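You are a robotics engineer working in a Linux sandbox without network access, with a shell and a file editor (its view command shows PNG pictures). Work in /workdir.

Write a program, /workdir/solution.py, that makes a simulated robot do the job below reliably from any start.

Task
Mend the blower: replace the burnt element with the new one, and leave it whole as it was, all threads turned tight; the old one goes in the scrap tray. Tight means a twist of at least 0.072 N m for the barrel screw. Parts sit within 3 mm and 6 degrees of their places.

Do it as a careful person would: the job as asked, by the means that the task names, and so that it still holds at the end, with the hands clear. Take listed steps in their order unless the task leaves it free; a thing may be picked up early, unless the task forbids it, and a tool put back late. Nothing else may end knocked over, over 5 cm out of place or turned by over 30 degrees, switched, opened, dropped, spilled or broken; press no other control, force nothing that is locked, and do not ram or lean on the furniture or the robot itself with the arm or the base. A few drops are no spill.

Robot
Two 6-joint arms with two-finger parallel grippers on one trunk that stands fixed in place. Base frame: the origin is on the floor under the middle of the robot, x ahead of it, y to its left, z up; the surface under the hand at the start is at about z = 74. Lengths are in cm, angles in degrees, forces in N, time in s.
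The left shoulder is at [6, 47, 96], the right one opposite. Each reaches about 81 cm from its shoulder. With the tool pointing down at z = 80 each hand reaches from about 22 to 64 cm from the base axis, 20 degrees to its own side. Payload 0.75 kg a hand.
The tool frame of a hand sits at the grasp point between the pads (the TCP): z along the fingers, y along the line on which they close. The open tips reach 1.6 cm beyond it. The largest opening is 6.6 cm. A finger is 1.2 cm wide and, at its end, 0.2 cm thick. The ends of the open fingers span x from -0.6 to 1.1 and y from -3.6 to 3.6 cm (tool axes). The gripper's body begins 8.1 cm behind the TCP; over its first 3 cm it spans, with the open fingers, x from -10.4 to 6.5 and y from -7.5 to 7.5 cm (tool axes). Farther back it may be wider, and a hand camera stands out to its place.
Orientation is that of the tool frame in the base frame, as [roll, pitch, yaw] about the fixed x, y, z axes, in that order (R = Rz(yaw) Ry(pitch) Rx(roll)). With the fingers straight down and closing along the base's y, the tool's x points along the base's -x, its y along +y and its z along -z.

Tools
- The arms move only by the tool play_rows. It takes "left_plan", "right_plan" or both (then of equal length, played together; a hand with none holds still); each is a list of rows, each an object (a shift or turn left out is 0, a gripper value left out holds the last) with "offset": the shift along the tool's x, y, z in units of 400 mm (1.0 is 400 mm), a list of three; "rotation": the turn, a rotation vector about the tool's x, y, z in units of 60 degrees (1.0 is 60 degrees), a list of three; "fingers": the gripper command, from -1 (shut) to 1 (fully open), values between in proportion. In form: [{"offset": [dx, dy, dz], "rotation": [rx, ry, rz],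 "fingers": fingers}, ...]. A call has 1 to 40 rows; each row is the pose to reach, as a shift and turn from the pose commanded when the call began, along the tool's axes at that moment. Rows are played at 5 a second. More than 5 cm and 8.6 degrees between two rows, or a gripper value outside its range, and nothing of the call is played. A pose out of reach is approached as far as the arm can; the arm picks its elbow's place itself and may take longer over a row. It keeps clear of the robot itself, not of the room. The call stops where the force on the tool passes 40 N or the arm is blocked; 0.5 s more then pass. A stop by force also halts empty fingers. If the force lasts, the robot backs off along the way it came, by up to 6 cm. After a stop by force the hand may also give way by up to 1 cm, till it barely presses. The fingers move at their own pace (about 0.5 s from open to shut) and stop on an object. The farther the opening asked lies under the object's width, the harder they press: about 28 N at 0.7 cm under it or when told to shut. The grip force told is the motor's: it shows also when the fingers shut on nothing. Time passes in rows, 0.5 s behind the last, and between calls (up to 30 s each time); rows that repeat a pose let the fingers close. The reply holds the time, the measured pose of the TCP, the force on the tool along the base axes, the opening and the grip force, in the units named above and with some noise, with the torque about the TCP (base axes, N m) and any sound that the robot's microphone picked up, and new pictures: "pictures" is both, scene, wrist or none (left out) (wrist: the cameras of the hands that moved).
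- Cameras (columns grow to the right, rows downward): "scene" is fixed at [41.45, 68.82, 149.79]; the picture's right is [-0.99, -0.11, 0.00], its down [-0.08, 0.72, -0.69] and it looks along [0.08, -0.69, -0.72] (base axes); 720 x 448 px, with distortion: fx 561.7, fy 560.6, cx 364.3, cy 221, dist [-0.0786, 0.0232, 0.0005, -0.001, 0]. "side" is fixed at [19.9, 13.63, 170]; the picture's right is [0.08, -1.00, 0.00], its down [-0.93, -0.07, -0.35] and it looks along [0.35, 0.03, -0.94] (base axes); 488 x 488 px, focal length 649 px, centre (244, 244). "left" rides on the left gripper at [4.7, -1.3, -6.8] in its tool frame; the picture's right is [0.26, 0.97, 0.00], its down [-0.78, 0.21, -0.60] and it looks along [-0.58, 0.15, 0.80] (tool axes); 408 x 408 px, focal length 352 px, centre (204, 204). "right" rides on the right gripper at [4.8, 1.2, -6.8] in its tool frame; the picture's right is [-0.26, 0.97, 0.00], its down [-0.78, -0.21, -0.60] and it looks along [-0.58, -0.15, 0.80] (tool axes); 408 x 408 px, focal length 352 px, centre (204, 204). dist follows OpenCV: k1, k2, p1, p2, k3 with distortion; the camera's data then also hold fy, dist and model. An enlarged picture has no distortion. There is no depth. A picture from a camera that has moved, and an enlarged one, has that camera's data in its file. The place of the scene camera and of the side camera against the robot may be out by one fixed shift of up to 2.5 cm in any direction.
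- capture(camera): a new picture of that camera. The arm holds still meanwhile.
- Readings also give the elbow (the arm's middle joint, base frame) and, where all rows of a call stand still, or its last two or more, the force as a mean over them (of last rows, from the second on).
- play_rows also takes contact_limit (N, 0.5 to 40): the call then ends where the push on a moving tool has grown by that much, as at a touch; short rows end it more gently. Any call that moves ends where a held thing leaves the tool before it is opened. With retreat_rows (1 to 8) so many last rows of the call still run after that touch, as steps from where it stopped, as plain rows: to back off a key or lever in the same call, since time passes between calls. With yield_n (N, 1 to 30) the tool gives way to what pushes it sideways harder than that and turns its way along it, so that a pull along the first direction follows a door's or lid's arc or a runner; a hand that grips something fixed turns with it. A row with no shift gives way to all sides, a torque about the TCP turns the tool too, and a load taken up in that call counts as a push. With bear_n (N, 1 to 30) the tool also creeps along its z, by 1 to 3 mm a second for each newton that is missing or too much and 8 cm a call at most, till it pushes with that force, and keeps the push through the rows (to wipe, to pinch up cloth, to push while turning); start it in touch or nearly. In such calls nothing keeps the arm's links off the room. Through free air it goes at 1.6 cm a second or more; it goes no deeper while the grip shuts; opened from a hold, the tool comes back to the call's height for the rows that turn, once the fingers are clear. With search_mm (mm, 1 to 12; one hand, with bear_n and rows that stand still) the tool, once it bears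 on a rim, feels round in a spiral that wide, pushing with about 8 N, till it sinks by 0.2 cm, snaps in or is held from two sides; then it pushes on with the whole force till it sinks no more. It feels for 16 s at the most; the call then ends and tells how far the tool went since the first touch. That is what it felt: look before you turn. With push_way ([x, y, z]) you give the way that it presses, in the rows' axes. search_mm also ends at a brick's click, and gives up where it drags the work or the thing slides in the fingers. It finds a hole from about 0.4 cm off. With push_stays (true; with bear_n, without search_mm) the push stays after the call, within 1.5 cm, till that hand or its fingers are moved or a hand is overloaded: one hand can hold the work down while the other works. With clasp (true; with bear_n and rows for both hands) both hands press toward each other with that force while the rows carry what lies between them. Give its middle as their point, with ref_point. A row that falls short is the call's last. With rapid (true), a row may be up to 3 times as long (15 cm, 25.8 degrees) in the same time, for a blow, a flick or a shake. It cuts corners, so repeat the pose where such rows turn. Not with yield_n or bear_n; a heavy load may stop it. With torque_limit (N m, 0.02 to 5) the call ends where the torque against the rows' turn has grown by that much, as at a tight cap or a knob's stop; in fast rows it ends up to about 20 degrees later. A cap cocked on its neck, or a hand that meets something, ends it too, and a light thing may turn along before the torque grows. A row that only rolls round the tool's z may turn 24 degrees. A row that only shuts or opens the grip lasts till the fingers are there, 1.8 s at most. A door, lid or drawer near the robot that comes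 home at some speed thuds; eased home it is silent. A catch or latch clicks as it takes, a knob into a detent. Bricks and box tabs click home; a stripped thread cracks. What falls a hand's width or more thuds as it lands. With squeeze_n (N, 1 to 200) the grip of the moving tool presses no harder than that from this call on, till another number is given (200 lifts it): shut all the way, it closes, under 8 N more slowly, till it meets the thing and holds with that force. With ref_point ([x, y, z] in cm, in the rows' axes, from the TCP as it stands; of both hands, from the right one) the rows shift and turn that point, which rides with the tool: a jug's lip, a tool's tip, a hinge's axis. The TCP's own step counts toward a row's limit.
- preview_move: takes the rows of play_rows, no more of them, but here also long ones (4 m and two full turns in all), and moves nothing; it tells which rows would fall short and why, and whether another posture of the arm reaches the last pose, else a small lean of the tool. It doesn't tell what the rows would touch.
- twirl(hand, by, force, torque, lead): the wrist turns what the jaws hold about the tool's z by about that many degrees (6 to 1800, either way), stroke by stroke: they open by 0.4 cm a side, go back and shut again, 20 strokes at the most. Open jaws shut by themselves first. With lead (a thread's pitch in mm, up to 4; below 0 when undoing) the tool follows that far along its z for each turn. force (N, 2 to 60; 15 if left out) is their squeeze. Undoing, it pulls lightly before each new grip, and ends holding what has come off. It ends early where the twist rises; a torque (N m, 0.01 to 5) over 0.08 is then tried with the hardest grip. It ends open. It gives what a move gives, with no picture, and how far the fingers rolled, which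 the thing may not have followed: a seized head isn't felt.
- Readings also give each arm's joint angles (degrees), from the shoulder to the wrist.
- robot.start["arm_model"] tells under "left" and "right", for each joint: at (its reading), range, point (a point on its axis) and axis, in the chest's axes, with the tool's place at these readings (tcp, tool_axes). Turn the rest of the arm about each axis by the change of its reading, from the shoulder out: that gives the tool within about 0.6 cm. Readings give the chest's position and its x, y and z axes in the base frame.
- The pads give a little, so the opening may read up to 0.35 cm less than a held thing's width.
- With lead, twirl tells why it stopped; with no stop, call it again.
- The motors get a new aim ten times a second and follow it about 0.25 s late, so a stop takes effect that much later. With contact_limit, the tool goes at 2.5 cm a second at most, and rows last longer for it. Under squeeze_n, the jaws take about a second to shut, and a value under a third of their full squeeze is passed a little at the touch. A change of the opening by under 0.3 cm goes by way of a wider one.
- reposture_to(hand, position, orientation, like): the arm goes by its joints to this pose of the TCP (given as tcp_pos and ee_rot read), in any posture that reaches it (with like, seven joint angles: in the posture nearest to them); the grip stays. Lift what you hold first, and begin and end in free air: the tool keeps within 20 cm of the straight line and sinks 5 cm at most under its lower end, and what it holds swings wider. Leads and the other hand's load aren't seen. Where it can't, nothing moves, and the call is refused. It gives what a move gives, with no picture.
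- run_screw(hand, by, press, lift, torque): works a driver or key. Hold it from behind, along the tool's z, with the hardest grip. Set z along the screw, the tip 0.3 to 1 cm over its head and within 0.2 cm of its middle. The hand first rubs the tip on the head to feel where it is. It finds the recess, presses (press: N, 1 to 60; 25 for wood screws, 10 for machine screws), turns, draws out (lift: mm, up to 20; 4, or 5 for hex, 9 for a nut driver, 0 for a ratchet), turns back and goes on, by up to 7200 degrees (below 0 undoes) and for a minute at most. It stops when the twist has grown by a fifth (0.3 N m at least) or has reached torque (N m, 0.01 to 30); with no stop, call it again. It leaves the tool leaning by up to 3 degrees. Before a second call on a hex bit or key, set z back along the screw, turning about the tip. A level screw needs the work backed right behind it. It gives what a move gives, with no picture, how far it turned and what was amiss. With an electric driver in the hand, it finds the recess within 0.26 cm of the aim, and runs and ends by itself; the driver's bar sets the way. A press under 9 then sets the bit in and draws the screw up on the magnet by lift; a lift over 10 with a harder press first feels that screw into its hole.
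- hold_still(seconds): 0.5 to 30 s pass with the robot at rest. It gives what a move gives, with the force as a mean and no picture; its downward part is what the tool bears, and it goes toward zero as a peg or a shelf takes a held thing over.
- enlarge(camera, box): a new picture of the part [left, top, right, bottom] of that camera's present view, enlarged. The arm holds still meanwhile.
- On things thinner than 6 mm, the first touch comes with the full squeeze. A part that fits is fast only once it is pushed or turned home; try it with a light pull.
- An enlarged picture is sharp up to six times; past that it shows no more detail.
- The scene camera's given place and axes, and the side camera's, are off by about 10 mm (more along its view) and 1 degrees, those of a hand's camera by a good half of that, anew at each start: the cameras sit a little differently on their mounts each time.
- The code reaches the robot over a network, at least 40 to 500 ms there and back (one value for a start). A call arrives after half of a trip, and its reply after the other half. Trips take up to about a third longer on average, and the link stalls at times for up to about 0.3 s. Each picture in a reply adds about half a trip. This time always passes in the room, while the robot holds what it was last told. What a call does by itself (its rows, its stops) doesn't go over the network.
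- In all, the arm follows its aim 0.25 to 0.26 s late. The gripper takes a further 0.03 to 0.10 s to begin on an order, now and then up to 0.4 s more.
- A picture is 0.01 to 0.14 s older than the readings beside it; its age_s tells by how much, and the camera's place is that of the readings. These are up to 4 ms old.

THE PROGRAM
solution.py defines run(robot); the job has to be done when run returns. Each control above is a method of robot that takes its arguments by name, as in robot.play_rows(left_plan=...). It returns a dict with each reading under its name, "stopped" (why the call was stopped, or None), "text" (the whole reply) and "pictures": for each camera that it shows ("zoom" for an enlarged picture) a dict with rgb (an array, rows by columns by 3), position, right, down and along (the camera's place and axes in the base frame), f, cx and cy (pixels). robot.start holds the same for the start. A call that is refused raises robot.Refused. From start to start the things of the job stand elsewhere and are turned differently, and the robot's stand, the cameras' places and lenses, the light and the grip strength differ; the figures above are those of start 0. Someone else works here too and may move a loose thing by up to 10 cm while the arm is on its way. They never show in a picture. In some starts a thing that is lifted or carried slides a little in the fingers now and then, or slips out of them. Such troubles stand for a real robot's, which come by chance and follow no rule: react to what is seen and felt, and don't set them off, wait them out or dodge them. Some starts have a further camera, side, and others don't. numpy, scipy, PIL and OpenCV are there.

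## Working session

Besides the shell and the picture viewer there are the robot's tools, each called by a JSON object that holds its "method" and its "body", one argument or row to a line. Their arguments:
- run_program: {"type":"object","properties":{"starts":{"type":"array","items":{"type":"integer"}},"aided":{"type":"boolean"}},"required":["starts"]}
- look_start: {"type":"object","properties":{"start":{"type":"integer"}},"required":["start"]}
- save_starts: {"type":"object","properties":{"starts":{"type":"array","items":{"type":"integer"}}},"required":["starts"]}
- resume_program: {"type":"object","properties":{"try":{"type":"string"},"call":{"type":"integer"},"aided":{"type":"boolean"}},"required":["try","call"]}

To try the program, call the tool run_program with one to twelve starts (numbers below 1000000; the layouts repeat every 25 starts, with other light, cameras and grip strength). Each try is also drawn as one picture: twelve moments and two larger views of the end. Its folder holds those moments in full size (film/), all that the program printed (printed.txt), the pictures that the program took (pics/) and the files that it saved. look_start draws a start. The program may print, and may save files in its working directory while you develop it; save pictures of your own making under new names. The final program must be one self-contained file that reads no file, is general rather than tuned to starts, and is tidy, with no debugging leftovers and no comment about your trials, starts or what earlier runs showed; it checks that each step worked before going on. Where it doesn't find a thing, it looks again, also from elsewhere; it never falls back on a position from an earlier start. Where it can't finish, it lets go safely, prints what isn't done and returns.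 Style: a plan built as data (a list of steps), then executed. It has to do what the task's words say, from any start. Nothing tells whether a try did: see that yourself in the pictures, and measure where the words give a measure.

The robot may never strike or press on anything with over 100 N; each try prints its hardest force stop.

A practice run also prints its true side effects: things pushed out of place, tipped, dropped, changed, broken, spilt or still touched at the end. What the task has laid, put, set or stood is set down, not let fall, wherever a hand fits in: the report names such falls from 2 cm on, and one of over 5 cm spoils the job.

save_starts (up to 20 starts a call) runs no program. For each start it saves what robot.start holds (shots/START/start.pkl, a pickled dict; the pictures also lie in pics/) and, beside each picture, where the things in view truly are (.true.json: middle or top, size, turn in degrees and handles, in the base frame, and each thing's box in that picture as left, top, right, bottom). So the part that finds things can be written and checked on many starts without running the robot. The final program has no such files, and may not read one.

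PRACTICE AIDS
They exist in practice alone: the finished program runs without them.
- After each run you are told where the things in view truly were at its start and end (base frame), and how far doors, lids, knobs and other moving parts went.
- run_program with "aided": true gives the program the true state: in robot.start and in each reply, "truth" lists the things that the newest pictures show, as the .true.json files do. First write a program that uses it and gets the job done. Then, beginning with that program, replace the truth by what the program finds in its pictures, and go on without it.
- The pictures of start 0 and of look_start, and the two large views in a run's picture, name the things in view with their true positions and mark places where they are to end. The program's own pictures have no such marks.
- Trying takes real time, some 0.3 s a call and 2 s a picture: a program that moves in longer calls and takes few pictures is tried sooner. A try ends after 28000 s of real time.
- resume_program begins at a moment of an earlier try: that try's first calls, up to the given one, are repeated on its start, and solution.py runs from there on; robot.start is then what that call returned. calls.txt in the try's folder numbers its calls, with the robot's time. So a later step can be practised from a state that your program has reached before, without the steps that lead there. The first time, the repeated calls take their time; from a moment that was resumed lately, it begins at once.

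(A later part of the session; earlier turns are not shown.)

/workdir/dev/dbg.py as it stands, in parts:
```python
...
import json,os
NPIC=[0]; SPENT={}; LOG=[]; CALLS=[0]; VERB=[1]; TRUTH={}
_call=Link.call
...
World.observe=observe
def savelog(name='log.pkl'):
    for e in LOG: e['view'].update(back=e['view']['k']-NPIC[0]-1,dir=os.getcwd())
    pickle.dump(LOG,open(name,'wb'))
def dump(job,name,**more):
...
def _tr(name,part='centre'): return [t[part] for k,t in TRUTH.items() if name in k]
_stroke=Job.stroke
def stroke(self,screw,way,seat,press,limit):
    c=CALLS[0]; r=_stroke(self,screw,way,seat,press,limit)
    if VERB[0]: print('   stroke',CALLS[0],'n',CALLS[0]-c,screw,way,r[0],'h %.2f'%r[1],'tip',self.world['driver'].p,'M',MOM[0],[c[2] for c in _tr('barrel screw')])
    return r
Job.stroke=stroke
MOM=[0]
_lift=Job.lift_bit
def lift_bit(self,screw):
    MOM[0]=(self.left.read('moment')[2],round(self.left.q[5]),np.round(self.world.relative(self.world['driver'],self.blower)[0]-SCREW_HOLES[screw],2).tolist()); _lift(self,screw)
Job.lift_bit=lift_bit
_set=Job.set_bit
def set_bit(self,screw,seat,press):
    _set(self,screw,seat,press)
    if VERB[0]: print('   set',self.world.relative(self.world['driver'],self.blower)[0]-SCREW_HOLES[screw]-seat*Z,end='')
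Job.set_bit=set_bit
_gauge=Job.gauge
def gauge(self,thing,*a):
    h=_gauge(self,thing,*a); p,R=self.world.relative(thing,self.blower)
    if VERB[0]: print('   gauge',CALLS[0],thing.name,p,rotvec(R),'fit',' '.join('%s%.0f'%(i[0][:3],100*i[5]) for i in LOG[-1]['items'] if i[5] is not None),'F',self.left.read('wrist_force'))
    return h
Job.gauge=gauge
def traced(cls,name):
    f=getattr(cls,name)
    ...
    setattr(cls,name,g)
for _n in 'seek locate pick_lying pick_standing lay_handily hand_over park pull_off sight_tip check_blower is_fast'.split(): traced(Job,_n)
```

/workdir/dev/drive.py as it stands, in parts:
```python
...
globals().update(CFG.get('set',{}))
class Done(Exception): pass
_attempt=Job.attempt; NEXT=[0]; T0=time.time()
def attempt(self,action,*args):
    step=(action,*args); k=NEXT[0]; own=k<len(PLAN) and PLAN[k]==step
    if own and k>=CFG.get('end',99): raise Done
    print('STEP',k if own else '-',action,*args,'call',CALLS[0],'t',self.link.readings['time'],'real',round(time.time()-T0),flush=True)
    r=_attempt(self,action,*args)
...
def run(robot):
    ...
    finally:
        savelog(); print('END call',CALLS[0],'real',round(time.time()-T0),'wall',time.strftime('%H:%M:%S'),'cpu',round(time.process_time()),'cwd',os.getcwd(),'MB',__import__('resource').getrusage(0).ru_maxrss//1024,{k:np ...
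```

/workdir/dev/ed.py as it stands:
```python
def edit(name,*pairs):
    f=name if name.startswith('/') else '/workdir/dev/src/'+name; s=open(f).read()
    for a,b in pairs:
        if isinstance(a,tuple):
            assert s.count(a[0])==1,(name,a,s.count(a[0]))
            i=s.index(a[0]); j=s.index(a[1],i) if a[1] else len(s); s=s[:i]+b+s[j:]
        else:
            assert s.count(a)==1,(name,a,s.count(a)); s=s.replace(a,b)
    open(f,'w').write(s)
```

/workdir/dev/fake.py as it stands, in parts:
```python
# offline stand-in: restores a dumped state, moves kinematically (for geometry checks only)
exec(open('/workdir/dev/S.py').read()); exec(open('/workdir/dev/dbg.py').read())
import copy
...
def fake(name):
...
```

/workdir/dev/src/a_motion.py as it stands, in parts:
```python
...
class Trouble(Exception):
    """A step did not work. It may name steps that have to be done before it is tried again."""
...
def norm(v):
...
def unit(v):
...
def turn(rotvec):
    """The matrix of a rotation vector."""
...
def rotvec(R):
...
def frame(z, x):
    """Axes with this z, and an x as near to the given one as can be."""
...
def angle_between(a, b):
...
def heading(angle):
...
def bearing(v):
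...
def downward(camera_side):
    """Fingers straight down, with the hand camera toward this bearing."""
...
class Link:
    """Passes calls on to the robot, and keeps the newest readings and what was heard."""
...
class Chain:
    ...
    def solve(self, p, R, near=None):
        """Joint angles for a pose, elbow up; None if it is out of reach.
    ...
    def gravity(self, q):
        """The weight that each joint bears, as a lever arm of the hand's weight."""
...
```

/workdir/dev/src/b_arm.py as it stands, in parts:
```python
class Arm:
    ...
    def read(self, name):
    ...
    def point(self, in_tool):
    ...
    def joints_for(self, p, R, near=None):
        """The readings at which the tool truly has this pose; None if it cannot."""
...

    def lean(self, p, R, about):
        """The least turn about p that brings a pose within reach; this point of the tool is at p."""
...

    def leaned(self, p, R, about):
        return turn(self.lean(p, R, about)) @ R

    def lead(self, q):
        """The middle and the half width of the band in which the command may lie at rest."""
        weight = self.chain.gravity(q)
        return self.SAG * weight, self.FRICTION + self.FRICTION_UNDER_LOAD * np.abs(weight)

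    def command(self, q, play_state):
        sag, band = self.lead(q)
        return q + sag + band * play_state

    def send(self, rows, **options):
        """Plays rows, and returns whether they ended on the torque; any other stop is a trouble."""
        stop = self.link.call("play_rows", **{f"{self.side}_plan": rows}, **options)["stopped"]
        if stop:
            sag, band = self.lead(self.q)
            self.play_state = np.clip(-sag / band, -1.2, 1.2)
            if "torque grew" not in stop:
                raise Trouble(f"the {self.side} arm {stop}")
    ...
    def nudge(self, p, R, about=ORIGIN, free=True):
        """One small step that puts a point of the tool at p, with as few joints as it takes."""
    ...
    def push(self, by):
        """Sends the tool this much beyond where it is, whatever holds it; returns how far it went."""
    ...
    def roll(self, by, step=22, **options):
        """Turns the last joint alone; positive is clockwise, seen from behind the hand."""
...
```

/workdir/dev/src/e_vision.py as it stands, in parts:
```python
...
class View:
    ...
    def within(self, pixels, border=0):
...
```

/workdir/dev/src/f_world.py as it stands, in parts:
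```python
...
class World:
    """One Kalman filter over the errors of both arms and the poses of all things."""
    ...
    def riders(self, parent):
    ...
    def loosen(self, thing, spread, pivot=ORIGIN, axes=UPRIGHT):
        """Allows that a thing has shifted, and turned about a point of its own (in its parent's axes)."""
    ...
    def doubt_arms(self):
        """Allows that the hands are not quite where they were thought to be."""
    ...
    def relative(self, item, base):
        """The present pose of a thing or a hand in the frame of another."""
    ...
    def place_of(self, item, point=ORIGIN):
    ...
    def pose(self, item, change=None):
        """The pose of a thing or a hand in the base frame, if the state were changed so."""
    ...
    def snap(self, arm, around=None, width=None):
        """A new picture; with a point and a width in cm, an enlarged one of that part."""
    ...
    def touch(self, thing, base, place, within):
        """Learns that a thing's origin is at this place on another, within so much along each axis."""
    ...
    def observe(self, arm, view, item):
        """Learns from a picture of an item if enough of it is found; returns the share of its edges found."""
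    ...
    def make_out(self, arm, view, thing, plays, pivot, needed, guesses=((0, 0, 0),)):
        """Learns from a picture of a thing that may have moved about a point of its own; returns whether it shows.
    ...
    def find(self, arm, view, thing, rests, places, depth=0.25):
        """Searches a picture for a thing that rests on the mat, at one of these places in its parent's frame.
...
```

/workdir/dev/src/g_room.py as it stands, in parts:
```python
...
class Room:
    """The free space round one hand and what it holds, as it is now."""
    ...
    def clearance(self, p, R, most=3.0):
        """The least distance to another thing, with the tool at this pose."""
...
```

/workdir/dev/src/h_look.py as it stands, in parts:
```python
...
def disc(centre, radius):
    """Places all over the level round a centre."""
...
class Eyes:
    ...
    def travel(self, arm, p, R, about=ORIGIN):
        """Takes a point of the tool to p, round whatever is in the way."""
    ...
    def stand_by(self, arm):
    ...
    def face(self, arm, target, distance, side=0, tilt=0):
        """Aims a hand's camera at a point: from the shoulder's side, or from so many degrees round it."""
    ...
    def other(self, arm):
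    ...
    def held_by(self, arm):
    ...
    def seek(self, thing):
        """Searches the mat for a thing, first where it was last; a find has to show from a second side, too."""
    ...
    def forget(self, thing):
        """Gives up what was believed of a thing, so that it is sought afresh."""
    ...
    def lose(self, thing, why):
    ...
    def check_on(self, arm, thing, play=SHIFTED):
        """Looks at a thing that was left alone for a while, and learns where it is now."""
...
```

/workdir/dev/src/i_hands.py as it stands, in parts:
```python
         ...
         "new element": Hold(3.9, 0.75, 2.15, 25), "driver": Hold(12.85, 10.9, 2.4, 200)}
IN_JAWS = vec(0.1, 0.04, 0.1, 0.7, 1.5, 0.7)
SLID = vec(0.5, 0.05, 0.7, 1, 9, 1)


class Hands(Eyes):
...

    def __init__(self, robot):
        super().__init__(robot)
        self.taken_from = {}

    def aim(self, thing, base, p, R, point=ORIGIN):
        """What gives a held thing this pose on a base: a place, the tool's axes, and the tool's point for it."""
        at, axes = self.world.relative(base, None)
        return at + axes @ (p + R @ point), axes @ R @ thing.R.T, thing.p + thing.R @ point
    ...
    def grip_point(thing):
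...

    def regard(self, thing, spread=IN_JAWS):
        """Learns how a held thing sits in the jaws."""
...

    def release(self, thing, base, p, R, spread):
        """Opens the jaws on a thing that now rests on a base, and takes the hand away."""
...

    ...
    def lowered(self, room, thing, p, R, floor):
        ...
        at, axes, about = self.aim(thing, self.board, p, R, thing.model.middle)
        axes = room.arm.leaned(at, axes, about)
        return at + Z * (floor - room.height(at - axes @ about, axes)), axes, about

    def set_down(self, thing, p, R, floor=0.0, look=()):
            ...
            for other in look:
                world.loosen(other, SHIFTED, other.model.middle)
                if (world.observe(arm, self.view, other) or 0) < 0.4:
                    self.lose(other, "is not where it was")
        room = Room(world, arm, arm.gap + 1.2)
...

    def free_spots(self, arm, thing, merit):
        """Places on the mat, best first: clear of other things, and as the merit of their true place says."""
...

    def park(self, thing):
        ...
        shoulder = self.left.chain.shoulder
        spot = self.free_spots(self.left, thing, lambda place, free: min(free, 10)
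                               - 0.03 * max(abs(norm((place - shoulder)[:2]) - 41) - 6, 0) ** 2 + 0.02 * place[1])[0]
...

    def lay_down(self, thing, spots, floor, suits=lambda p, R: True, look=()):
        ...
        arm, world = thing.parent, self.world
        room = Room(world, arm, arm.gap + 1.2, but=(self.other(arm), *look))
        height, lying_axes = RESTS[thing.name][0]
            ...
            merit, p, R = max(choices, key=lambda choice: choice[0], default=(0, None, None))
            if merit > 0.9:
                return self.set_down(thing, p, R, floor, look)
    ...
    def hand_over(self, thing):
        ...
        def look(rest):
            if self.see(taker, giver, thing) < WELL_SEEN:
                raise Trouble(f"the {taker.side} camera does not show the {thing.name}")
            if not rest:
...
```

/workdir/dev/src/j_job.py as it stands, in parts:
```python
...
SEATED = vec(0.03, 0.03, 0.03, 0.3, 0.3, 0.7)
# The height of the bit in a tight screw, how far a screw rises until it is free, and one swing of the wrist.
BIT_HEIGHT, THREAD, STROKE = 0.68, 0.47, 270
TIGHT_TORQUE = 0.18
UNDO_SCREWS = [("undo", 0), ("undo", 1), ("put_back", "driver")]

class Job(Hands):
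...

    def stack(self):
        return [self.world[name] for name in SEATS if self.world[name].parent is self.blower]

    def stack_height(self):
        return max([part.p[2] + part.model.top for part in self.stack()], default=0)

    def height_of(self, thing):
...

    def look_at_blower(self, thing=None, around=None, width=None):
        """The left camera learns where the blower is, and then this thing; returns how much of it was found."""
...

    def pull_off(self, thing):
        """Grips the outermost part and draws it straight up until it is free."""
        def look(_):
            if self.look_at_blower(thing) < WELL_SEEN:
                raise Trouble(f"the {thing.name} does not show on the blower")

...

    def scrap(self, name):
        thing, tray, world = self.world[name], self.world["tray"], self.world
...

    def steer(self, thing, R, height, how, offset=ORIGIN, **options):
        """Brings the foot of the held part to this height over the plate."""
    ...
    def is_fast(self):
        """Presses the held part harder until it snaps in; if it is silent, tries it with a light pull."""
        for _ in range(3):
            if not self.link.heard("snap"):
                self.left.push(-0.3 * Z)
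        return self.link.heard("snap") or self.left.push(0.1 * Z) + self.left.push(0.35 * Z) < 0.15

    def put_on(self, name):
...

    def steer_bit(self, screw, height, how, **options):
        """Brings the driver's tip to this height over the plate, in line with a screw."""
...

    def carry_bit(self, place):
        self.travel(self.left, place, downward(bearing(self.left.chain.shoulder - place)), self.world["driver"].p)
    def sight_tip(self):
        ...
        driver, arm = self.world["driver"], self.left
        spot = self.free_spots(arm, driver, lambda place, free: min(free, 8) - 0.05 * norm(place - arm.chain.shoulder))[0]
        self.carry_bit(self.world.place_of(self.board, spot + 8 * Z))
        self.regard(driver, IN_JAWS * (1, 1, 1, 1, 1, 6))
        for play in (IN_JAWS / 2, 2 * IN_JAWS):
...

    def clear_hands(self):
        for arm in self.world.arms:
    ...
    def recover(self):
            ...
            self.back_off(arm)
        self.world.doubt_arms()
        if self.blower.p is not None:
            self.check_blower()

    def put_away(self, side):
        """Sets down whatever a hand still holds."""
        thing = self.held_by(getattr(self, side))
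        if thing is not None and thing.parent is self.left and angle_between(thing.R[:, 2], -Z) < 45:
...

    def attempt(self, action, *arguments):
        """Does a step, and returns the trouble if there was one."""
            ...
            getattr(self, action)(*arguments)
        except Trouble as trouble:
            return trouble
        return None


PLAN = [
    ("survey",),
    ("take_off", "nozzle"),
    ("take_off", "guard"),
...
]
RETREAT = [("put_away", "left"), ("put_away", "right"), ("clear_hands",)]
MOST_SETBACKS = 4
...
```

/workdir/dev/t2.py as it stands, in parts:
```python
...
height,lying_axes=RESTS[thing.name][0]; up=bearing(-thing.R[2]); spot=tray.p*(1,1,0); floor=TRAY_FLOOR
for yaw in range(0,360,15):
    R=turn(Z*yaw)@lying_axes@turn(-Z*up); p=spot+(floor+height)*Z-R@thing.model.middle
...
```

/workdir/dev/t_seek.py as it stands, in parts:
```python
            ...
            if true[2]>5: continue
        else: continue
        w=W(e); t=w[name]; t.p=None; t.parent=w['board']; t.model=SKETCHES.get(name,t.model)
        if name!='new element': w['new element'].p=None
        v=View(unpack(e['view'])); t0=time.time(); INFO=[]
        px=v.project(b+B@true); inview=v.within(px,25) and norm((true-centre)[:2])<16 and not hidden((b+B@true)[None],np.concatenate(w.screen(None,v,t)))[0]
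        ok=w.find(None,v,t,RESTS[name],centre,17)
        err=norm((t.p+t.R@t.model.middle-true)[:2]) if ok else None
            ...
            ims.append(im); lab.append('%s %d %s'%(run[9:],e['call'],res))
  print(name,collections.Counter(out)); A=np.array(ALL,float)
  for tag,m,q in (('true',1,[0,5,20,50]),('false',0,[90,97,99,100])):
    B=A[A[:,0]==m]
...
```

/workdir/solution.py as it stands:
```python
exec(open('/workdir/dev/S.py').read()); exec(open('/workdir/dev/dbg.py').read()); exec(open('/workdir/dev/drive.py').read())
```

```bash
cd /workdir && python3 - <<'EOF'
exec(open('/workdir/dev/ed.py').read())
edit('i_hands.py',
('''IN_JAWS = vec(0.1, 0.04, 0.1, 0.7, 1.5, 0.7)
SLID = vec(0.5, 0.05, 0.7, 1, 9, 1)
''','''# The play of a thing in the jaws, as a rule and after it has slid; and the larger slides, rolls and swings.
IN_JAWS = vec(0.1, 0.04, 0.1, 0.7, 1.5, 0.7)
SLID = vec(0.5, 0.05, 0.7, 1, 9, 7)
SLIPS = list(itertools.product((0, -1.5, 1.5), (0, 30, -30, 60), (0, 18, -18, 40, -40)))
'''),
(('    def regard(','    def release('),'''    def regard(self, thing, play=IN_JAWS):
        """Learns how a held thing sits in the jaws."""
        arm, world, pivot = thing.parent, self.world, self.grip_point(thing)
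        if not self.is_gripped(thing):
            self.lose(thing, "has left the jaws")
        self.view = world.snap(arm)
        if not (world.make_out(arm, self.view, thing, (play, SLID), pivot, WELL_SEEN)
                or world.make_out(arm, self.view, thing, [SLID], pivot, WELL_SEEN + 0.1, SLIPS)):
            raise Trouble(f"the {thing.name} does not show in the jaws")

'''),
('''        axes = room.arm.leaned(at, axes, about)
        return at + Z * (floor - room.height(at - axes @ about, axes)), axes, about
''','''        for _ in range(3):
            at = at + Z * (floor - room.height(at - axes @ about, axes))
            axes = room.arm.leaned(at, axes, about)
        return at, axes, about
'''),
('''                world.loosen(other, SHIFTED, other.model.middle)
                if (world.observe(arm, self.view, other) or 0) < 0.4:
''','''                if not world.make_out(arm, self.view, other, [SHIFTED / 2], other.model.middle, 0.4):
'''),
('but=(self.other(arm), *look))','but=[self.other(arm)])'),
('if merit > 0.9:','if merit > 0.7:'),
('''            if self.see(taker, giver, thing) < WELL_SEEN:
                raise''','''            self.see(taker, giver)
            plays, pivot = (2 * IN_JAWS, 5 * IN_JAWS), self.grip_point(thing)
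            if not world.make_out(taker, self.view, thing, plays, pivot, WELL_SEEN) and rest:
                raise'''),
)
edit('j_job.py',
(('# The height of the bit','UNDO_SCREWS = '),'''# The height of the bit in a tight screw, how far a screw rises until it is free, and how far in one stroke.
BIT_HEIGHT, THREAD, RISE = 0.56, 0.47, 0.055
STROKE, TIGHT_TORQUE = 270, 0.18
'''),
('''    def stack(self):
        return [self.world[name] for name in SEATS if self.world[name].parent is self.blower]

    def stack_height(self):
        return max([part.p[2] + part.model.top for part in self.stack()], default=0)
''','''    def __init__(self, robot):
        super().__init__(robot)
        self.levels = [BIT_HEIGHT] * len(SCREW_HOLES)

    def stack_height(self):
        return max([part.p[2] + part.model.top for part in self.world.riders(self.blower)], default=0)
'''),
(('    def look_at_blower(','    def pull_off('),'''    def look_at_blower(self, around=None, width=None):
        """The left camera learns where the blower and its outermost part are."""
        arm, world = self.left, self.world
        self.view = world.snap(arm, around, width)
        world.make_out(arm, self.view, self.blower, (NUDGED, 10 * NUDGED), ORIGIN, 0.4)
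        world.observe(arm, self.view, self.board)
        return [world.observe(arm, self.view, part) for part in world.riders(self.blower)[-1:]]

    def shows_on_top(self):
        return min(self.look_at_blower()) > WELL_SEEN

    def gauge(self, thing, play=IN_JAWS):
        """Learns how the held part stands to the blower; returns the height of its foot."""
        self.regard(thing, play)
        self.look_at_blower()
        self.world.observe(self.left, self.view, thing)
        return self.height_of(thing)

'''),
('            if self.look_at_blower(thing) < WELL_SEEN:\n                raise','            if not self.shows_on_top():\n                raise'),
('        if self.look_at_blower(thing) < WELL_SEEN:\n            self.lose','        if not self.shows_on_top():\n            self.lose'),
(('    def scrap(','    def steer('),'''    def is_in_tray(self, thing):
        p, R = self.world.relative(thing, self.world["tray"])
        return thing.parent is self.board and np.all(np.abs(p + R @ thing.model.middle) < (5.5, 4, 3))

    def scrap(self, name):
        thing, tray = self.world[name], self.world["tray"]
        self.find(tray.name)
        if thing.p is None:
            self.locate(thing)
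        if self.is_in_tray(thing):
            return
        self.fetch(thing, self.right)
        self.stand_by(self.left)
        self.face(self.right, self.world.place_of(tray), 30)
        self.check_on(self.right, tray)
        spots = [(tray.p + x * tray.R[:, 0]) * (1, 1, 0) for x in (0, -1.5, 1.5)]
        self.lay_down(thing, spots, TRAY_FLOOR, look=[tray])
        self.forget(thing)
        self.seek(thing)
        if not self.is_in_tray(thing):
            raise Trouble(f"the {name} is not in the tray")

'''),
(('    def steer_bit(','    def carry_bit('),'''    def steer_bit(self, spot, height, how, **options):
        """Brings the driver's tip to this height over a spot of the plate."""
        place = self.world.place_of(self.blower, spot + height * Z)
        how(self.left, place, frame(-Z, self.left.pose()[1][:, 0]), self.world["driver"].p, **options)

'''),
(('        self.regard(driver, IN_JAWS * (1, 1, 1, 1, 1, 6))','    def clear_hands('),'''        self.regard(driver, IN_JAWS * (1, 1, 2, 1, 1, 12))
        self.view = self.world.snap(arm, self.world.place_of(driver), 4.5)
        plays, rolls = (IN_JAWS * (0.5, 0.5, 0.5, 0.5, 0.5, 5), 2 * IN_JAWS), [(0, roll, 0) for roll in (0, 20, -20, 45)]
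        if not self.world.make_out(arm, self.view, driver, plays, self.grip_point(driver), 0.6, rolls):
            raise Trouble("the driver's tip does not show")

    def look_at_bit(self):
        """Learns where the driver's tip is on the blower, and returns that."""
        self.look_at_blower(self.world.place_of(self.world["driver"]), 7)
        return self.world.relative(self.world["driver"], self.blower)[0]

    def bring_bit(self, screw):
        """Takes the driver's tip to a screw. A touch on the plate beside it tells how far the tip stands out."""
        driver, beside = self.world["driver"], turn(-50 * Z) @ SCREW_HOLES[screw]
        for _ in range(3):
            self.fetch(driver, self.left)
            self.sight_tip()
            if self.is_held_well(driver):
                break
        self.carry_bit(self.world.place_of(self.blower, beside + 10 * Z))
        for height in (5, 0.9):
            self.look_at_blower()
            self.steer_bit(beside, height, Arm.go, step=2)
        for depth in (0.45, 0.8, 1.15):
            self.steer_bit(beside, 0.65 - depth, Arm.nudge, free=False)
            self.steer_bit(beside, -depth, Arm.nudge, free=False)
            if self.look_at_bit()[2] > 0.25 - depth:
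                self.world.loosen(driver, (0, 0, 0.3, 0, 0, 0))
                self.world.touch(driver, self.blower, beside, (9, 9, 0.01))
                return self.steer_bit(beside, self.levels[screw] + 0.8, Arm.move)
        raise Trouble("the driver's tip does not meet the plate")

    def stroke(self, screw, way):
        """Sets the bit into a screw and swings the wrist once. Returns whether that met the torque."""
        arm, hole, level = self.left, SCREW_HOLES[screw], self.levels[screw]
        is_firm = level < BIT_HEIGHT + 2.5 * RISE
        arm.roll(arm.q[5] - way * STROKE / 2)
        self.steer_bit(hole, level + 0.65, Arm.settle, within=0.15)
        self.look_at_bit()
        self.steer_bit(hole, level + 0.6, Arm.settle, within=0.07)
        self.steer_bit(hole, level + 0.2, Arm.nudge)
        self.steer_bit(hole, level - (0.45 if is_firm or way > 0 else 0.2), Arm.nudge, free=False)
        limit = TIGHT_TORQUE * (2 if is_firm and way < 0 else 1)
        return (arm.roll(way * STROKE, 12 if is_firm else 22, torque_limit=limit)
                and arm.roll(way * min(40, 170 - abs(arm.q[5])), 8, torque_limit=limit))

    def lift_bit(self, screw):
        arm, driver = self.left, self.world["driver"]
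        height = self.height_of(driver)
        arm.nudge(arm.point(driver.p) + 0.8 * Z, arm.pose()[1], driver.p)
        if self.height_of(driver) < height + 0.55:
            self.steer_bit(SCREW_HOLES[screw], height + 0.8, Arm.nudge)

    def drive(self, screw, way, is_done):
        """Works a screw, stroke by stroke. The bit's height tells whether it sat in the screw, and how far that is out."""
        driver, hole, levels, doubts = self.world["driver"], SCREW_HOLES[screw], [], 0
        self.bring_bit(screw)
        for _ in range(20):
            resists = self.stroke(screw, way)
            miss = self.look_at_bit() - hole - (self.levels[screw] - way * RISE / 2) * Z
            doubts = 0 if norm(miss[:2]) < 0.35 and abs(miss[2]) < 0.14 + RISE * doubts else doubts + 1
            if not doubts:
                self.world.loosen(driver, (0, 0, 0, 0.1, 0.4, 0), self.grip_point(driver))
                self.world.touch(driver, self.blower, hole, (0.05, 0.05, 9))
                self.levels[screw] = self.height_of(driver)
                levels.append(self.levels[screw])
            self.lift_bit(screw)
            done = is_done(self.levels[screw] - BIT_HEIGHT, resists, levels)
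            if done or doubts or resists:
                self.steer_bit(hole, 10, Arm.move)
                if done:
                    return
                self.bring_bit(screw)
        raise Trouble(f"screw {screw + 1} does not come to its end")

    def undo(self, screw):
        """Turns a screw back until it has risen by its thread and rises no more."""
        def is_free(risen, resists, levels):
            stays = len(levels) > 3 and np.ptp(levels[-4:]) < 1.5 * RISE
            return risen > 0.7 * THREAD and (resists or stays or len(levels) > THREAD / RISE + 1)

        self.drive(screw, -1, is_free)

    def tighten(self, screw):
        """Turns a screw in until it is down and resists with the torque."""
        self.drive(screw, 1, lambda risen, resists, _: resists and risen < 0.4 * THREAD)

'''),
('''        self.world.doubt_arms()
''','''        self.world.doubt_arms()
        for arm in sorted(self.world.arms, key=lambda arm: len(self.world.riders(arm))):
            self.stand_by(arm)
'''),
('''    def attempt(''','''    def let_go(self, hand):
        """The last resort: lowers a hand over a free place until its load rests on the mat, and opens it."""
        arm = getattr(self, hand)
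        thing = self.held_by(arm)
        if thing is not None:
            spot = self.free_spots(arm, thing, lambda place, free: min(free, 10) - 0.1 * norm(place - arm.chain.shoulder))[0]
            place, R = self.world.place_of(self.board, spot), arm.pose()[1]
            self.travel(arm, place + Z * (3 - Room(self.world, arm).height(place, R)), R)
            for _ in range(12):
                if arm.push(-0.5 * Z) < 0.2:
                    break
            self.release(thing, self.board, *self.world.relative(thing, self.board), SHIFTED)

    def attempt('''),
('''    def put_away(self, side):''','''    def put_away(self, hand):'''),('self.held_by(getattr(self, side))','self.held_by(getattr(self, hand))'),
('''        except Trouble as trouble:
            return trouble
''','''        except Trouble as trouble:
            return trouble
        except (ValueError, np.linalg.LinAlgError) as fault:
            return Trouble(f"a reckoning failed ({fault})")
'''),
('''    ("survey",),
''','''    ("learn_mount", "right"),
    ("learn_mount", "left"),
    ("find_kit",),
    ("survey",),
    ("find", "tray"),
    ("find", "driver"),
    ("find", "new element"),
'''),
('''RETREAT = [("put_away", "left"), ("put_away", "right"), ("clear_hands",)]''','''RETREAT = [("put_away", "left"), ("put_away", "right"), ("let_go", "left"), ("let_go", "right"), ("clear_hands",)]'''),
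)
EOF
grep -n "stack()\|or 0\|look_at_blower(" dev/src/*.py
```

```text
dev/src/j_job.py:30:    def look_at_blower(self, around=None, width=None):
dev/src/j_job.py:39:        return min(self.look_at_blower()) > WELL_SEEN
dev/src/j_job.py:44:        self.look_at_blower()
dev/src/j_job.py:185:        self.look_at_blower(self.world.place_of(self.world["driver"]), 7)
dev/src/j_job.py:198:            self.look_at_blower()
```

```bash
cd /workdir && python3 - <<'EOF'
exec(open('/workdir/dev/ed.py').read())
edit('/workdir/dev/dbg.py',
(('NPIC=[0]','def savelog'),'''NPIC=[0]; SPENT={}; LOG=[]; CALLS=[0]; VERB=[1]; TRUTH={}; PLAYS=[]; SCREWS=[]
_call=Link.call
def call(self,name,**kw):
    t0=time.time(); s0=self.readings['time']; r=_call(self,name,**kw); CALLS[0]+=1; NPIC[0]+=name in('capture','enlarge'); e=SPENT.setdefault(name,[0,0,0]); e[0]+=1; e[1]+=time.time()-t0; e[2]+=self.readings['time']-s0
    for t in r.get('truth',[]):
        if 'centre' in t: TRUTH[t['name']]=dict(t,call=CALLS[0])
    s=[(t['centre'],t['yaw'],t['tilt']) for t in r.get('truth',[]) if 'barrel screw' in t['name'] and 'centre' in t]
    if s: SCREWS[:]=s
    if r.get('stopped') and VERB[0]: print('      ! call',CALLS[0],r['stopped'][:90])
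    h=[l for l in r.get('text','').split('\\n') if 'heard' in l]
    if h and VERB[0]: print('      ~ call',CALLS[0],h)
    return r
Link.call=call
def _all(w,arm):
    LOG[-1]['all']={t.name:w.seen_from(arm,t) for t in w.things.values() if t.p is not None}
    LOG[-1]['sketch']=[t.name for t in w.things.values() if t.model is not MODELS[t.name]]
    LOG[-1]['hands']=[(h.gap,*w.seen_from(arm,h)) for h in w.arms]
_match=World.match
def match(self,arm,view,item):
    p0,R0=self.seen_from(arm,item)
    f,lesson=_match(self,arm,view,item); p,R=lesson[:2]
    name=item.side+' hand' if isinstance(item,Arm) else item.name
    if not getattr(view,'logged',0):
        view.logged=1; LOG.append(dict(view=dict(k=NPIC[0],f=view.f,cx=view.centre[0]+.5,cy=view.centre[1]+.5),call=CALLS[0],arm=arm.side,gap=arm.gap,items=[])); _all(self,arm)
    LOG[-1]['items'].append((name,p0,R0,p,R,f))
    if name not in LOG[-1]['all']: _all(self,arm)
    if VERB[0]>1: print('      obs',CALLS[0],arm.side[0],name,'%.2f'%f,'d',R.T@(p-p0),R.T@rotvec(R@R0.T))
    return f,lesson
World.match=match
_learn=World.learn
def learn(self,viewer,*a):
    _learn(self,viewer,*a)
    if isinstance(viewer,Arm): _all(self,viewer)
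World.learn=learn
_play=Arm.play
def play(self,path,free=True,boost=1.0):
    q0,s0=self.q,self.play_state.copy(); _play(self,path,free,boost); PLAYS.append((CALLS[0],self.side,q0,s0,path[-1],len(path),free,boost,self.q,self.play_state.copy()))
Arm.play=play
'''),
("    pickle.dump(LOG,open(name,'wb'))","    pickle.dump(LOG,open(name,'wb')); pickle.dump(PLAYS,open('plays.pkl','wb'))"),
(('_stroke=Job.stroke','_gauge=Job.gauge'),'''_stroke=Job.stroke
def stroke(self,screw,way):
    c=CALLS[0]; r=_stroke(self,screw,way)
    if VERB[0]: print('   stroke',CALLS[0],'n',CALLS[0]-c,screw,way,r,'M',self.left.read('moment')[2],'q7',round(self.left.q[5]),'pre',self.world.relative(self.world['driver'],self.blower)[0]-SCREW_HOLES[screw],end=' ')
    return r
Job.stroke=stroke
_touch=World.touch
def touch(self,thing,base,place,within):
    p=self.relative(thing,base)[0]-place; t0=thing.p; _touch(self,thing,base,place,within)
    if VERB[0]: print('TOUCH' if within[0]>1 else 'sat',p,'tip',thing.p,'d',thing.p-t0,end='\\n' if within[0]>1 else ' ')
World.touch=touch
_lift=Job.lift_bit
def lift_bit(self,screw):
    if VERB[0]: print('at',self.world.relative(self.world['driver'],self.blower)[0]-SCREW_HOLES[screw],'fit',' '.join('%s%.0f'%(i[0][:3],100*i[5]) for i in LOG[-1]['items']),[s[0][2] for s in SCREWS])
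    _lift(self,screw)
Job.lift_bit=lift_bit
_sight=Job.sight_tip
def sight_tip(self):
    d=self.world['driver']; p0=d.p; _sight(self)
    if VERB[0]: print('   sight',CALLS[0],d.p,'d',d.p-p0,'roll %.0f'%bearing(d.R[:,0]),'gap',self.left.gap,'fit',[round(i[5],2) for e in LOG[-2:] for i in e['items']])
Job.sight_tip=sight_tip
'''),
("hand_over park pull_off sight_tip check_blower","hand_over park pull_off find_pins check_blower"),
)
edit('/workdir/dev/drive.py',
("class Done(Exception): pass","""class Done(Exception): pass
import builtins
LOGF=open('log.txt','w',buffering=1); NOTES=[]
def print(*a,**k):
    builtins.print(*a,file=LOGF,**k)
    if a and str(a[0]).startswith(('Setback','Not done','The blower','LEFT','END','TROUBLE')): NOTES.append('@%d '%CALLS[0]+' '.join(map(str,a))[:110])"""),
("{k:np.round(v).tolist() for k,v in SPENT.items()})","{k:np.round(v).tolist() for k,v in SPENT.items()}); builtins.print('\\n'.join(NOTES if len(NOTES)<9 else NOTES[:4]+['...']+NOTES[-4:]))"))
edit('/workdir/dev/t_seek.py',("ok=w.find(None,v,t,RESTS[name],centre,17)","ok=w.find(None,v,t,RESTS[name],disc(centre,17))"),
("        else: continue\n","        else: continue\n        if name=='burnt element' and true[2]>2.2: continue\n"),
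("if name!='new element': w['new element'].p=None","pass"),
(("  print(name,collections","  if ims"),"  print(name,collections.Counter(out))\n"))
EOF
R="068_start1 068_start2 068_start3 068_start4 068_start5 068_start8 068_start13"
(python3 dev/t_seek.py "new element" 4 068_start1 068_start2 068_start3 068_start5 068_start8 068_start17;python3 dev/t_seek.py tray 6 $R ) > /tmp/o1.txt 2>&1 & (sleep 45; python3 dev/t_seek.py "burnt element" 1 $R ) > /tmp/o2.txt 2>&1; wait; cat /tmp/o1.txt /tmp/o2.txt
```

```text
new element Counter({'none': 41, 'hit': 29, 'MISS': 4})
tray Counter({'none': 37, 'FALSE': 9, 'hit': 6})
burnt element Counter({'none': 73, 'hit': 30, 'FALSE': 11})
```

View /workdir/pics/a.png

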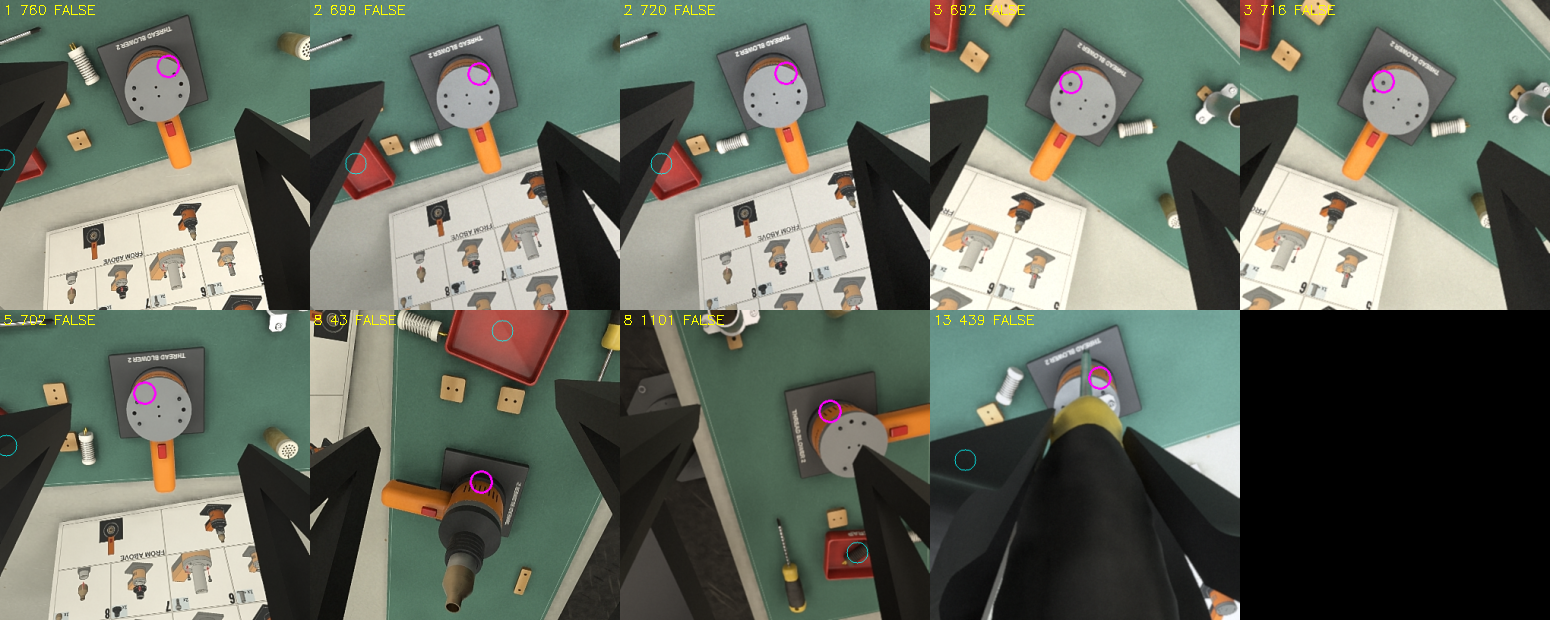

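```bash
cd /workdir && python3 -c "
exec(open('/workdir/dev/fake.py').read())
job=fake('068_start2/c694.pkl'); self=job; world=job.world; thing=world['burnt element']; tray=world['tray']
job.set_down=lambda thing,p,R,floor,look: print('lay',p,bearing(R[:,2]))
job.lay_down(thing,[(tray.p + x * tray.R[:, 0]) * (1, 1, 0) for x in (0, -1.5, 1.5)],TRAY_FLOOR,look=[tray])
for s,c in ((1,722),(3,667),(4,716),(5,674)):
    j=fake('068_start%d/c%d.pkl'%(s,c)); t=j.world['burnt element']; print(j.is_in_tray(t),j.world.relative(t,j.world['tray'])[0])
"
```

```text
Traceback (most recent call last):
  File "<string>", line 5, in <module>
    job.lay_down(thing,[(tray.p + x * tray.R[:, 0]) * (1, 1, 0) for x in (0, -1.5, 1.5)],TRAY_FLOOR,look=[tray])
    ~~~~~~~~~~~~^^^^^^^^^^^^^^^^^^^^^^^^^^^^^^^^^^^^^^^^^^^^^^^^^^^^^^^^^^^^^^^^^^^^^^^^^^^^^^^^^^^^^^^^^^^^^^^^
  File "/workdir/dev/src/i_hands.py", line 220, in lay_down
    raise Trouble(f"there is no place to lay the {thing.name}")
Trouble: there is no place to lay the burnt element
```

```bash
cd /workdir && sed -i 's/for yaw in range(0,360,15)/for yaw in (105,120,135,150,300,315,330)/' dev/t2.py && cat >> dev/t2.py <<'EOF'
    e=arm.errors; q=arm.chain.solve(at-axes@about-e[LOCAL][:3],turn(-e[LOCAL][3:])@axes); print('    raw',q,None if q is None else q-e[OFFSETS]-e[FLEX]*arm.chain.gravity(q),'%.2f'%room2.clearance(at-axes@about,axes,1.5))
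print(arm.chain.limits.T,arm.errors)
EOF
python3 dev/t2.py
```

```text
right [1.02 0.04 0.36] [-1.   -0.01 -0.  ] [  7.68 -23.44   0.09] [58.62 -4.17 74.82] 6.78760814856444
105 None slope 8.6 lean 21.8 1.50 0.78
    raw [ 37.93  69.59  30.2   -0.28  58.39 -66.02] [ 36.73  68.49  31.69   2.98  59.18 -65.42] 0.65
120 None slope 3.4 lean 22.9 1.50 0.38
    raw [ 37.85  69.7   30.19  -0.35  57.17 -80.86] [ 36.65  68.6   31.67   2.9   57.97 -80.26] 0.06
135 None slope -2.5 lean 24.0 1.50 0.13
    raw [ 37.86  69.86  30.17  -0.4   55.88 -95.75] [ 36.66  68.76  31.65   2.85  56.67 -95.14] 0.09
150 None slope -8.8 lean 25.1 1.50 0.26
    raw [  37.95   70.03   30.15   -0.41   54.6  -110.7 ] [  36.74   68.93   31.63    2.84   55.39 -110.1 ] 0.11
300 None slope -3.8 lean 24.1 1.50 1.06
    raw [40.23 69.81 30.29  0.79 55.76 97.4 ] [39.03 68.71 31.77  4.05 56.56 98.  ] 0.69
315 None slope 2.1 lean 22.9 1.50 0.93
    raw [40.24 69.65 30.31  0.74 57.07 82.51] [39.03 68.55 31.79  4.   57.86 83.11] 0.58
330 None slope 7.5 lean 21.8 1.50 1.05
    raw [40.16 69.52 30.32  0.66 58.31 67.66] [38.96 68.42 31.8   3.92 59.1  68.27] 0.76
[[-175. -104.    2. -175. -105. -175.]
 [ 175.   70.  178.  175.  126.  175.]] [ 1.2   1.13 -1.1  -3.25 -0.81 -0.61  0.   -0.   -0.01 -0.    0.    0.    0.44 -0.29  0.16 -0.39 -0.38  0.16 -0.08  0.02  0.07 -0.1  -0.    0.08]
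```

```bash
cd /workdir && python3 - <<'EOF'
exec(open('/workdir/dev/ed.py').read())
edit('b_arm.py',(('    def lean(','    def lead('),'''    def leaned(self, p, R, about):
        """The axes nearest to R with which a point of the tool reaches p.

        The wrist has to stay within reach of the shoulder, and of the elbow at its lowest.
        """
        chain, offsets = self.chain, self.errors[OFFSETS]
        (upper, fore), outward = chain.lengths, p + R @ (chain.wrist - about) - chain.shoulder
        lowest = chain.limits[1, 1] - 4.2 + offsets[1] - chain.zeros[1]
        bounds = [(chain.shoulder, (upper + fore) * np.cos(np.radians(19 + offsets[2]) / 2) - 0.12)]
        if angle_between(outward, Z) > lowest:
            bounds.append((chain.shoulder + upper * turn(unit(np.cross(Z, outward)) * lowest) @ Z, fore))
        for centre, most in bounds:
            lever, back = R @ (chain.wrist - about), centre - p
            cosine = (back @ back + lever @ lever - most ** 2) / (2 * norm(back) * norm(lever))
            spare = np.degrees(np.arccos(np.clip(cosine, -1, 1))) - angle_between(lever, back)
            R = turn(unit(np.cross(lever, back)) * max(-spare, 0)) @ R
        return R

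'''))
EOF
grep -n "\.lean(" dev/src/*.py; python3 dev/t2.py; python3 -c "
exec(open('/workdir/dev/fake.py').read())
job=fake('068_start2/c694.pkl'); self=job; world=job.world; thing=world['burnt element']; tray=world['tray']
print(job.right.chain.lengths,job.right.chain.wrist,job.right.chain.zeros)
for d in range(56,80,2):
    a=job.right; p=a.chain.shoulder+d*heading(40); p[2]=76.6; R=a.leaned(p,downward(130),ORIGIN); print(d,'%.1f'%angle_between(R[:,2],-Z),a.joints_for(p,R))
job.set_down=lambda thing,p,R,floor,look: print('lay',p,bearing(R[:,2]))
job.lay_down(thing,[(tray.p + x * tray.R[:, 0]) * (1, 1, 0) for x in (0, -1.5, 1.5)],TRAY_FLOOR,look=[tray])
for s,c in ((1,722),(3,667),(4,716),(5,674)):
    j=fake('068_start%d/c%d.pkl'%(s,c)); t=j.world['burnt element']; print(j.is_in_tray(t),j.world.relative(t,j.world['tray'])[0])
"
```

```text
right [1.02 0.04 0.36] [-1.   -0.01 -0.  ] [  7.68 -23.44   0.09] [58.62 -4.17 74.82] 6.78760814856444
105 [ 36.77  65.14  38.99   2.79  52.89 -65.08] slope 9.5 lean 24.1 1.50 0.79
    raw [ 37.97  66.24  37.5   -0.46  52.1  -65.69] [ 36.77  65.14  38.99   2.79  52.89 -65.08] 0.56
120 [ 36.69  65.27  38.98   2.68  51.65 -79.89] slope 3.7 lean 25.2 1.50 0.31
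    raw [ 37.9   66.37  37.5   -0.57  50.86 -80.49] [ 36.69  65.27  38.98   2.68  51.65 -79.89] 0.13
135 [ 36.7   65.45  38.95   2.62  50.34 -94.76] slope -2.8 lean 26.4 1.50 0.15
    raw [ 37.9   66.55  37.47  -0.63  49.55 -95.36] [ 36.7   65.45  38.95   2.62  50.34 -94.76] 0.10
150 [  36.78   65.65   38.91    2.62   49.06 -109.73] slope -9.6 lean 27.5 1.50 0.22
    raw [  37.99   66.75   37.43   -0.63   48.26 -110.33] [  36.78   65.65   38.91    2.62   49.06 -109.73] 0.03
300 [38.99 65.42 39.04  4.29 50.24 97.59] slope -4.2 lean 26.4 1.50 0.95
    raw [40.19 66.52 37.56  1.04 49.45 96.98] [38.99 65.42 39.04  4.29 50.24 97.59] 0.57
315 [38.99 65.24 39.07  4.23 51.56 82.71] slope 2.4 lean 25.3 1.50 0.83
    raw [40.2  66.34 37.58  0.97 50.76 82.11] [38.99 65.24 39.07  4.23 51.56 82.71] 0.48
330 [38.92 65.09 39.07  4.12 52.82 67.9 ] slope 8.2 lean 24.2 1.50 1.00
    raw [40.12 66.19 37.59  0.87 52.03 67.3 ] [38.92 65.09 39.07  4.12 52.82 67.9 ] 0.63
[[-175. -104.    2. -175. -105. -175.]
 [ 175.   70.  178.  175.  126.  175.]] [ 1.2   1.13 -1.1  -3.25 -0.81 -0.61  0.   -0.   -0.01 -0.    0.    0.    0.44 -0.29  0.16 -0.39 -0.38  0.16 -0.08  0.02  0.07 -0.1  -0.    0.08]
(30.584077556794163, 30.002943188960643) [ -0.01   0.   -19.97] [  0.   -11.23  11.22   0.     0.     0.  ]
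56 0.0 [38.7  55.02 57.39  3.39 68.67 90.5 ]
58 0.0 [38.7  60.63 46.08  3.39 74.37 90.52]
60 1.8 [38.71 66.02 35.25  3.38 78.06 90.53]
62 7.6 [38.71 66.02 35.58  3.39 71.87 90.53]
64 13.7 [38.71 66.02 36.35  3.39 65.03 90.53]
66 20.1 [38.72 66.03 37.63  3.39 57.31 90.53]
68 27.2 [38.72 66.03 39.58  3.4  48.3  90.52]
70 35.4 [38.73 66.03 42.55  3.41 37.1  90.51]
72 46.9 [38.74 66.04 47.9   3.46 20.27 90.46]
74 59.8 None
76 60.9 None
78 61.9 None
lay [  7.33 -21.43   1.55] -45.000000000000014
True [-1.38  2.17  1.62]
True [-0.87  2.23  1.45]
True [1.9  1.76 1.51]
True [-2.56  0.65  1.5 ]
```

```bash
cd /workdir && free -m | head -2; sort -k3 -n /tmp/mem.txt | tail -2; cat dev/cfg.json; python3 -c "
exec(open('/workdir/solution.py').read()); print(len(PLAN)); import builtins; builtins.print([(k,s) for k,s in enumerate(PLAN)])"; rm -f log.txt; python3 -m pyflakes --version 2>/dev/null
```

```text
               total        used        free      shared  buff/cache   available
Mem:            3984         368        3548          13         298        3616
15:00:42 Mem: 3984 387 3530 13 297 3597 0.00 0.00 0.02 2/127 10707
15:01:12 Mem: 3984 361 3556 13 297 3623 0.00 0.00 0.02 2/127 10733
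{"verb":1}
[(0, ('learn_mount', 'right')), (1, ('learn_mount', 'left')), (2, ('find_kit',)), (3, ('survey',)), (4, ('find', 'tray')), (5, ('find', 'driver')), (6, ('find', 'new element')), (7, ('take_off', 'nozzle')), (8, ('take_off', 'guard')), (9, ('undo', 0)), (10, ('undo', 1)), (11, ('put_back', 'driver')), (12, ('take_off', 'barrel')), (13, ('take_off', 'sleeve')), (14, ('scrap', 'burnt element')), (15, ('put_on', 'new element')), (16, ('put_on', 'sleeve')), (17, ('put_on', 'barrel')), (18, ('tighten', 0)), (19, ('tighten', 1)), (20, ('put_back', 'driver')), (21, ('put_on', 'guard')), (22, ('put_on', 'nozzle')), (23, ('clear_hands',))]
```

```bash
cd /workdir && cat > dev/lint.py <<'EOF'
# crude static check of the joined sources: unknown names, unknown attributes, argument counts, unused definitions
import ast,glob,builtins,inspect,re,sys
src=''.join(open(f).read() for f in sorted(glob.glob('/workdir/dev/src/[a-y]_*.py'))); G={}; exec(compile(src,'all','exec'),G); T=ast.parse(src)
classes=[c for c in G.values() if inspect.isclass(c) and c.__module__=='builtins' and c.__name__ in G]
stored={n.attr for n in ast.walk(T) if isinstance(n,ast.Attribute) and isinstance(n.ctx,ast.Store)}
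methods={}
for c in classes:
    for k,v in vars(c).items(): methods.setdefault(k,[]).append(v)
owners={'self','world','arm','room','view','thing','taker','giver','job','chain','driver','tray','model'}
for f in ast.walk(T):
    if isinstance(f,ast.FunctionDef) and f.col_offset<=4:
        local={a.arg for n in ast.walk(f) if isinstance(n,ast.arguments) for a in n.args+n.kwonlyargs+[x for x in (n.vararg,n.kwarg) if x]}|{n.id for n in ast.walk(f) if isinstance(n,ast.Name) and isinstance(n.ctx,ast.Store)}|{n.name for n in ast.walk(f) if isinstance(n,(ast.FunctionDef,ast.ExceptHandler))}
        loads={n.id for n in ast.walk(f) if isinstance(n,ast.Name) and isinstance(n.ctx,ast.Load)}
        for n in loads-local-set(G)-set(dir(builtins)): print('unknown name',f.name,n)
        for n in local-loads-{'_','self',f.name}: print('unused',f.name,n)
for n in ast.walk(T):
    if isinstance(n,ast.Attribute) and (getattr(n.value,'id',None) in owners or getattr(n.value,'attr',None) in('world','left','right','link')):
        if n.attr not in stored and n.attr not in methods and n.attr!='parent': print('unknown attribute',n.lineno,n.attr)
    if isinstance(n,ast.Call) and isinstance(n.func,ast.Attribute) and n.func.attr in methods and not any(isinstance(a,ast.Starred) for a in n.args) and not any(k.arg is None for k in n.keywords) and getattr(n.func.value,'id','')not in('np','cv2') and getattr(n.func.value,'attr','')!='linalg':
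        ok=False
        for m in methods[n.func.attr]:
            try: inspect.signature(m.__func__ if isinstance(m,staticmethod) else m).bind(*[0]*(len(n.args)+(not isinstance(m,staticmethod))),**{k.arg:0 for k in n.keywords}); ok=True
            except TypeError: pass
        if not ok: print('bad call',n.lineno,n.func.attr)
for n in ast.walk(T):
    names=[n.name] if isinstance(n,(ast.FunctionDef,ast.ClassDef)) else [t.id for x in n.targets for t in ast.walk(x) if isinstance(t,ast.Name) and t.id.isupper()] if isinstance(n,ast.Assign) else []
    for k in names:
        if len(re.findall(r'\b%s\b'%k,src))<2 and not k.startswith('__'): print('never used',k)
print(len(src.splitlines()),'lines; longest',max(map(len,src.splitlines())),'; over 120:',sum(len(l)>120 for l in src.splitlines()))
EOF
python3 dev/lint.py
```

```text
unused look_over None
unused free_spots thing
never used MAT_CORNERS
2089 lines; longest 129 ; over 120: 10
```

```bash
cd /workdir && sed -i '/^MAT_CORNERS/d' dev/src/d_models.py && sed -i 's/def free_spots(self, arm, thing, merit)/def free_spots(self, arm, merit)/; s/free_spots(self.left, thing, /free_spots(self.left, /; s/free_spots(arm, thing, /free_spots(arm, /; s/free_spots(arm, driver, /free_spots(arm, /' dev/src/i_hands.py dev/src/j_job.py && python3 dev/lint.py
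```

```text
unused look_over None
2088 lines; longest 129 ; over 120: 8
```

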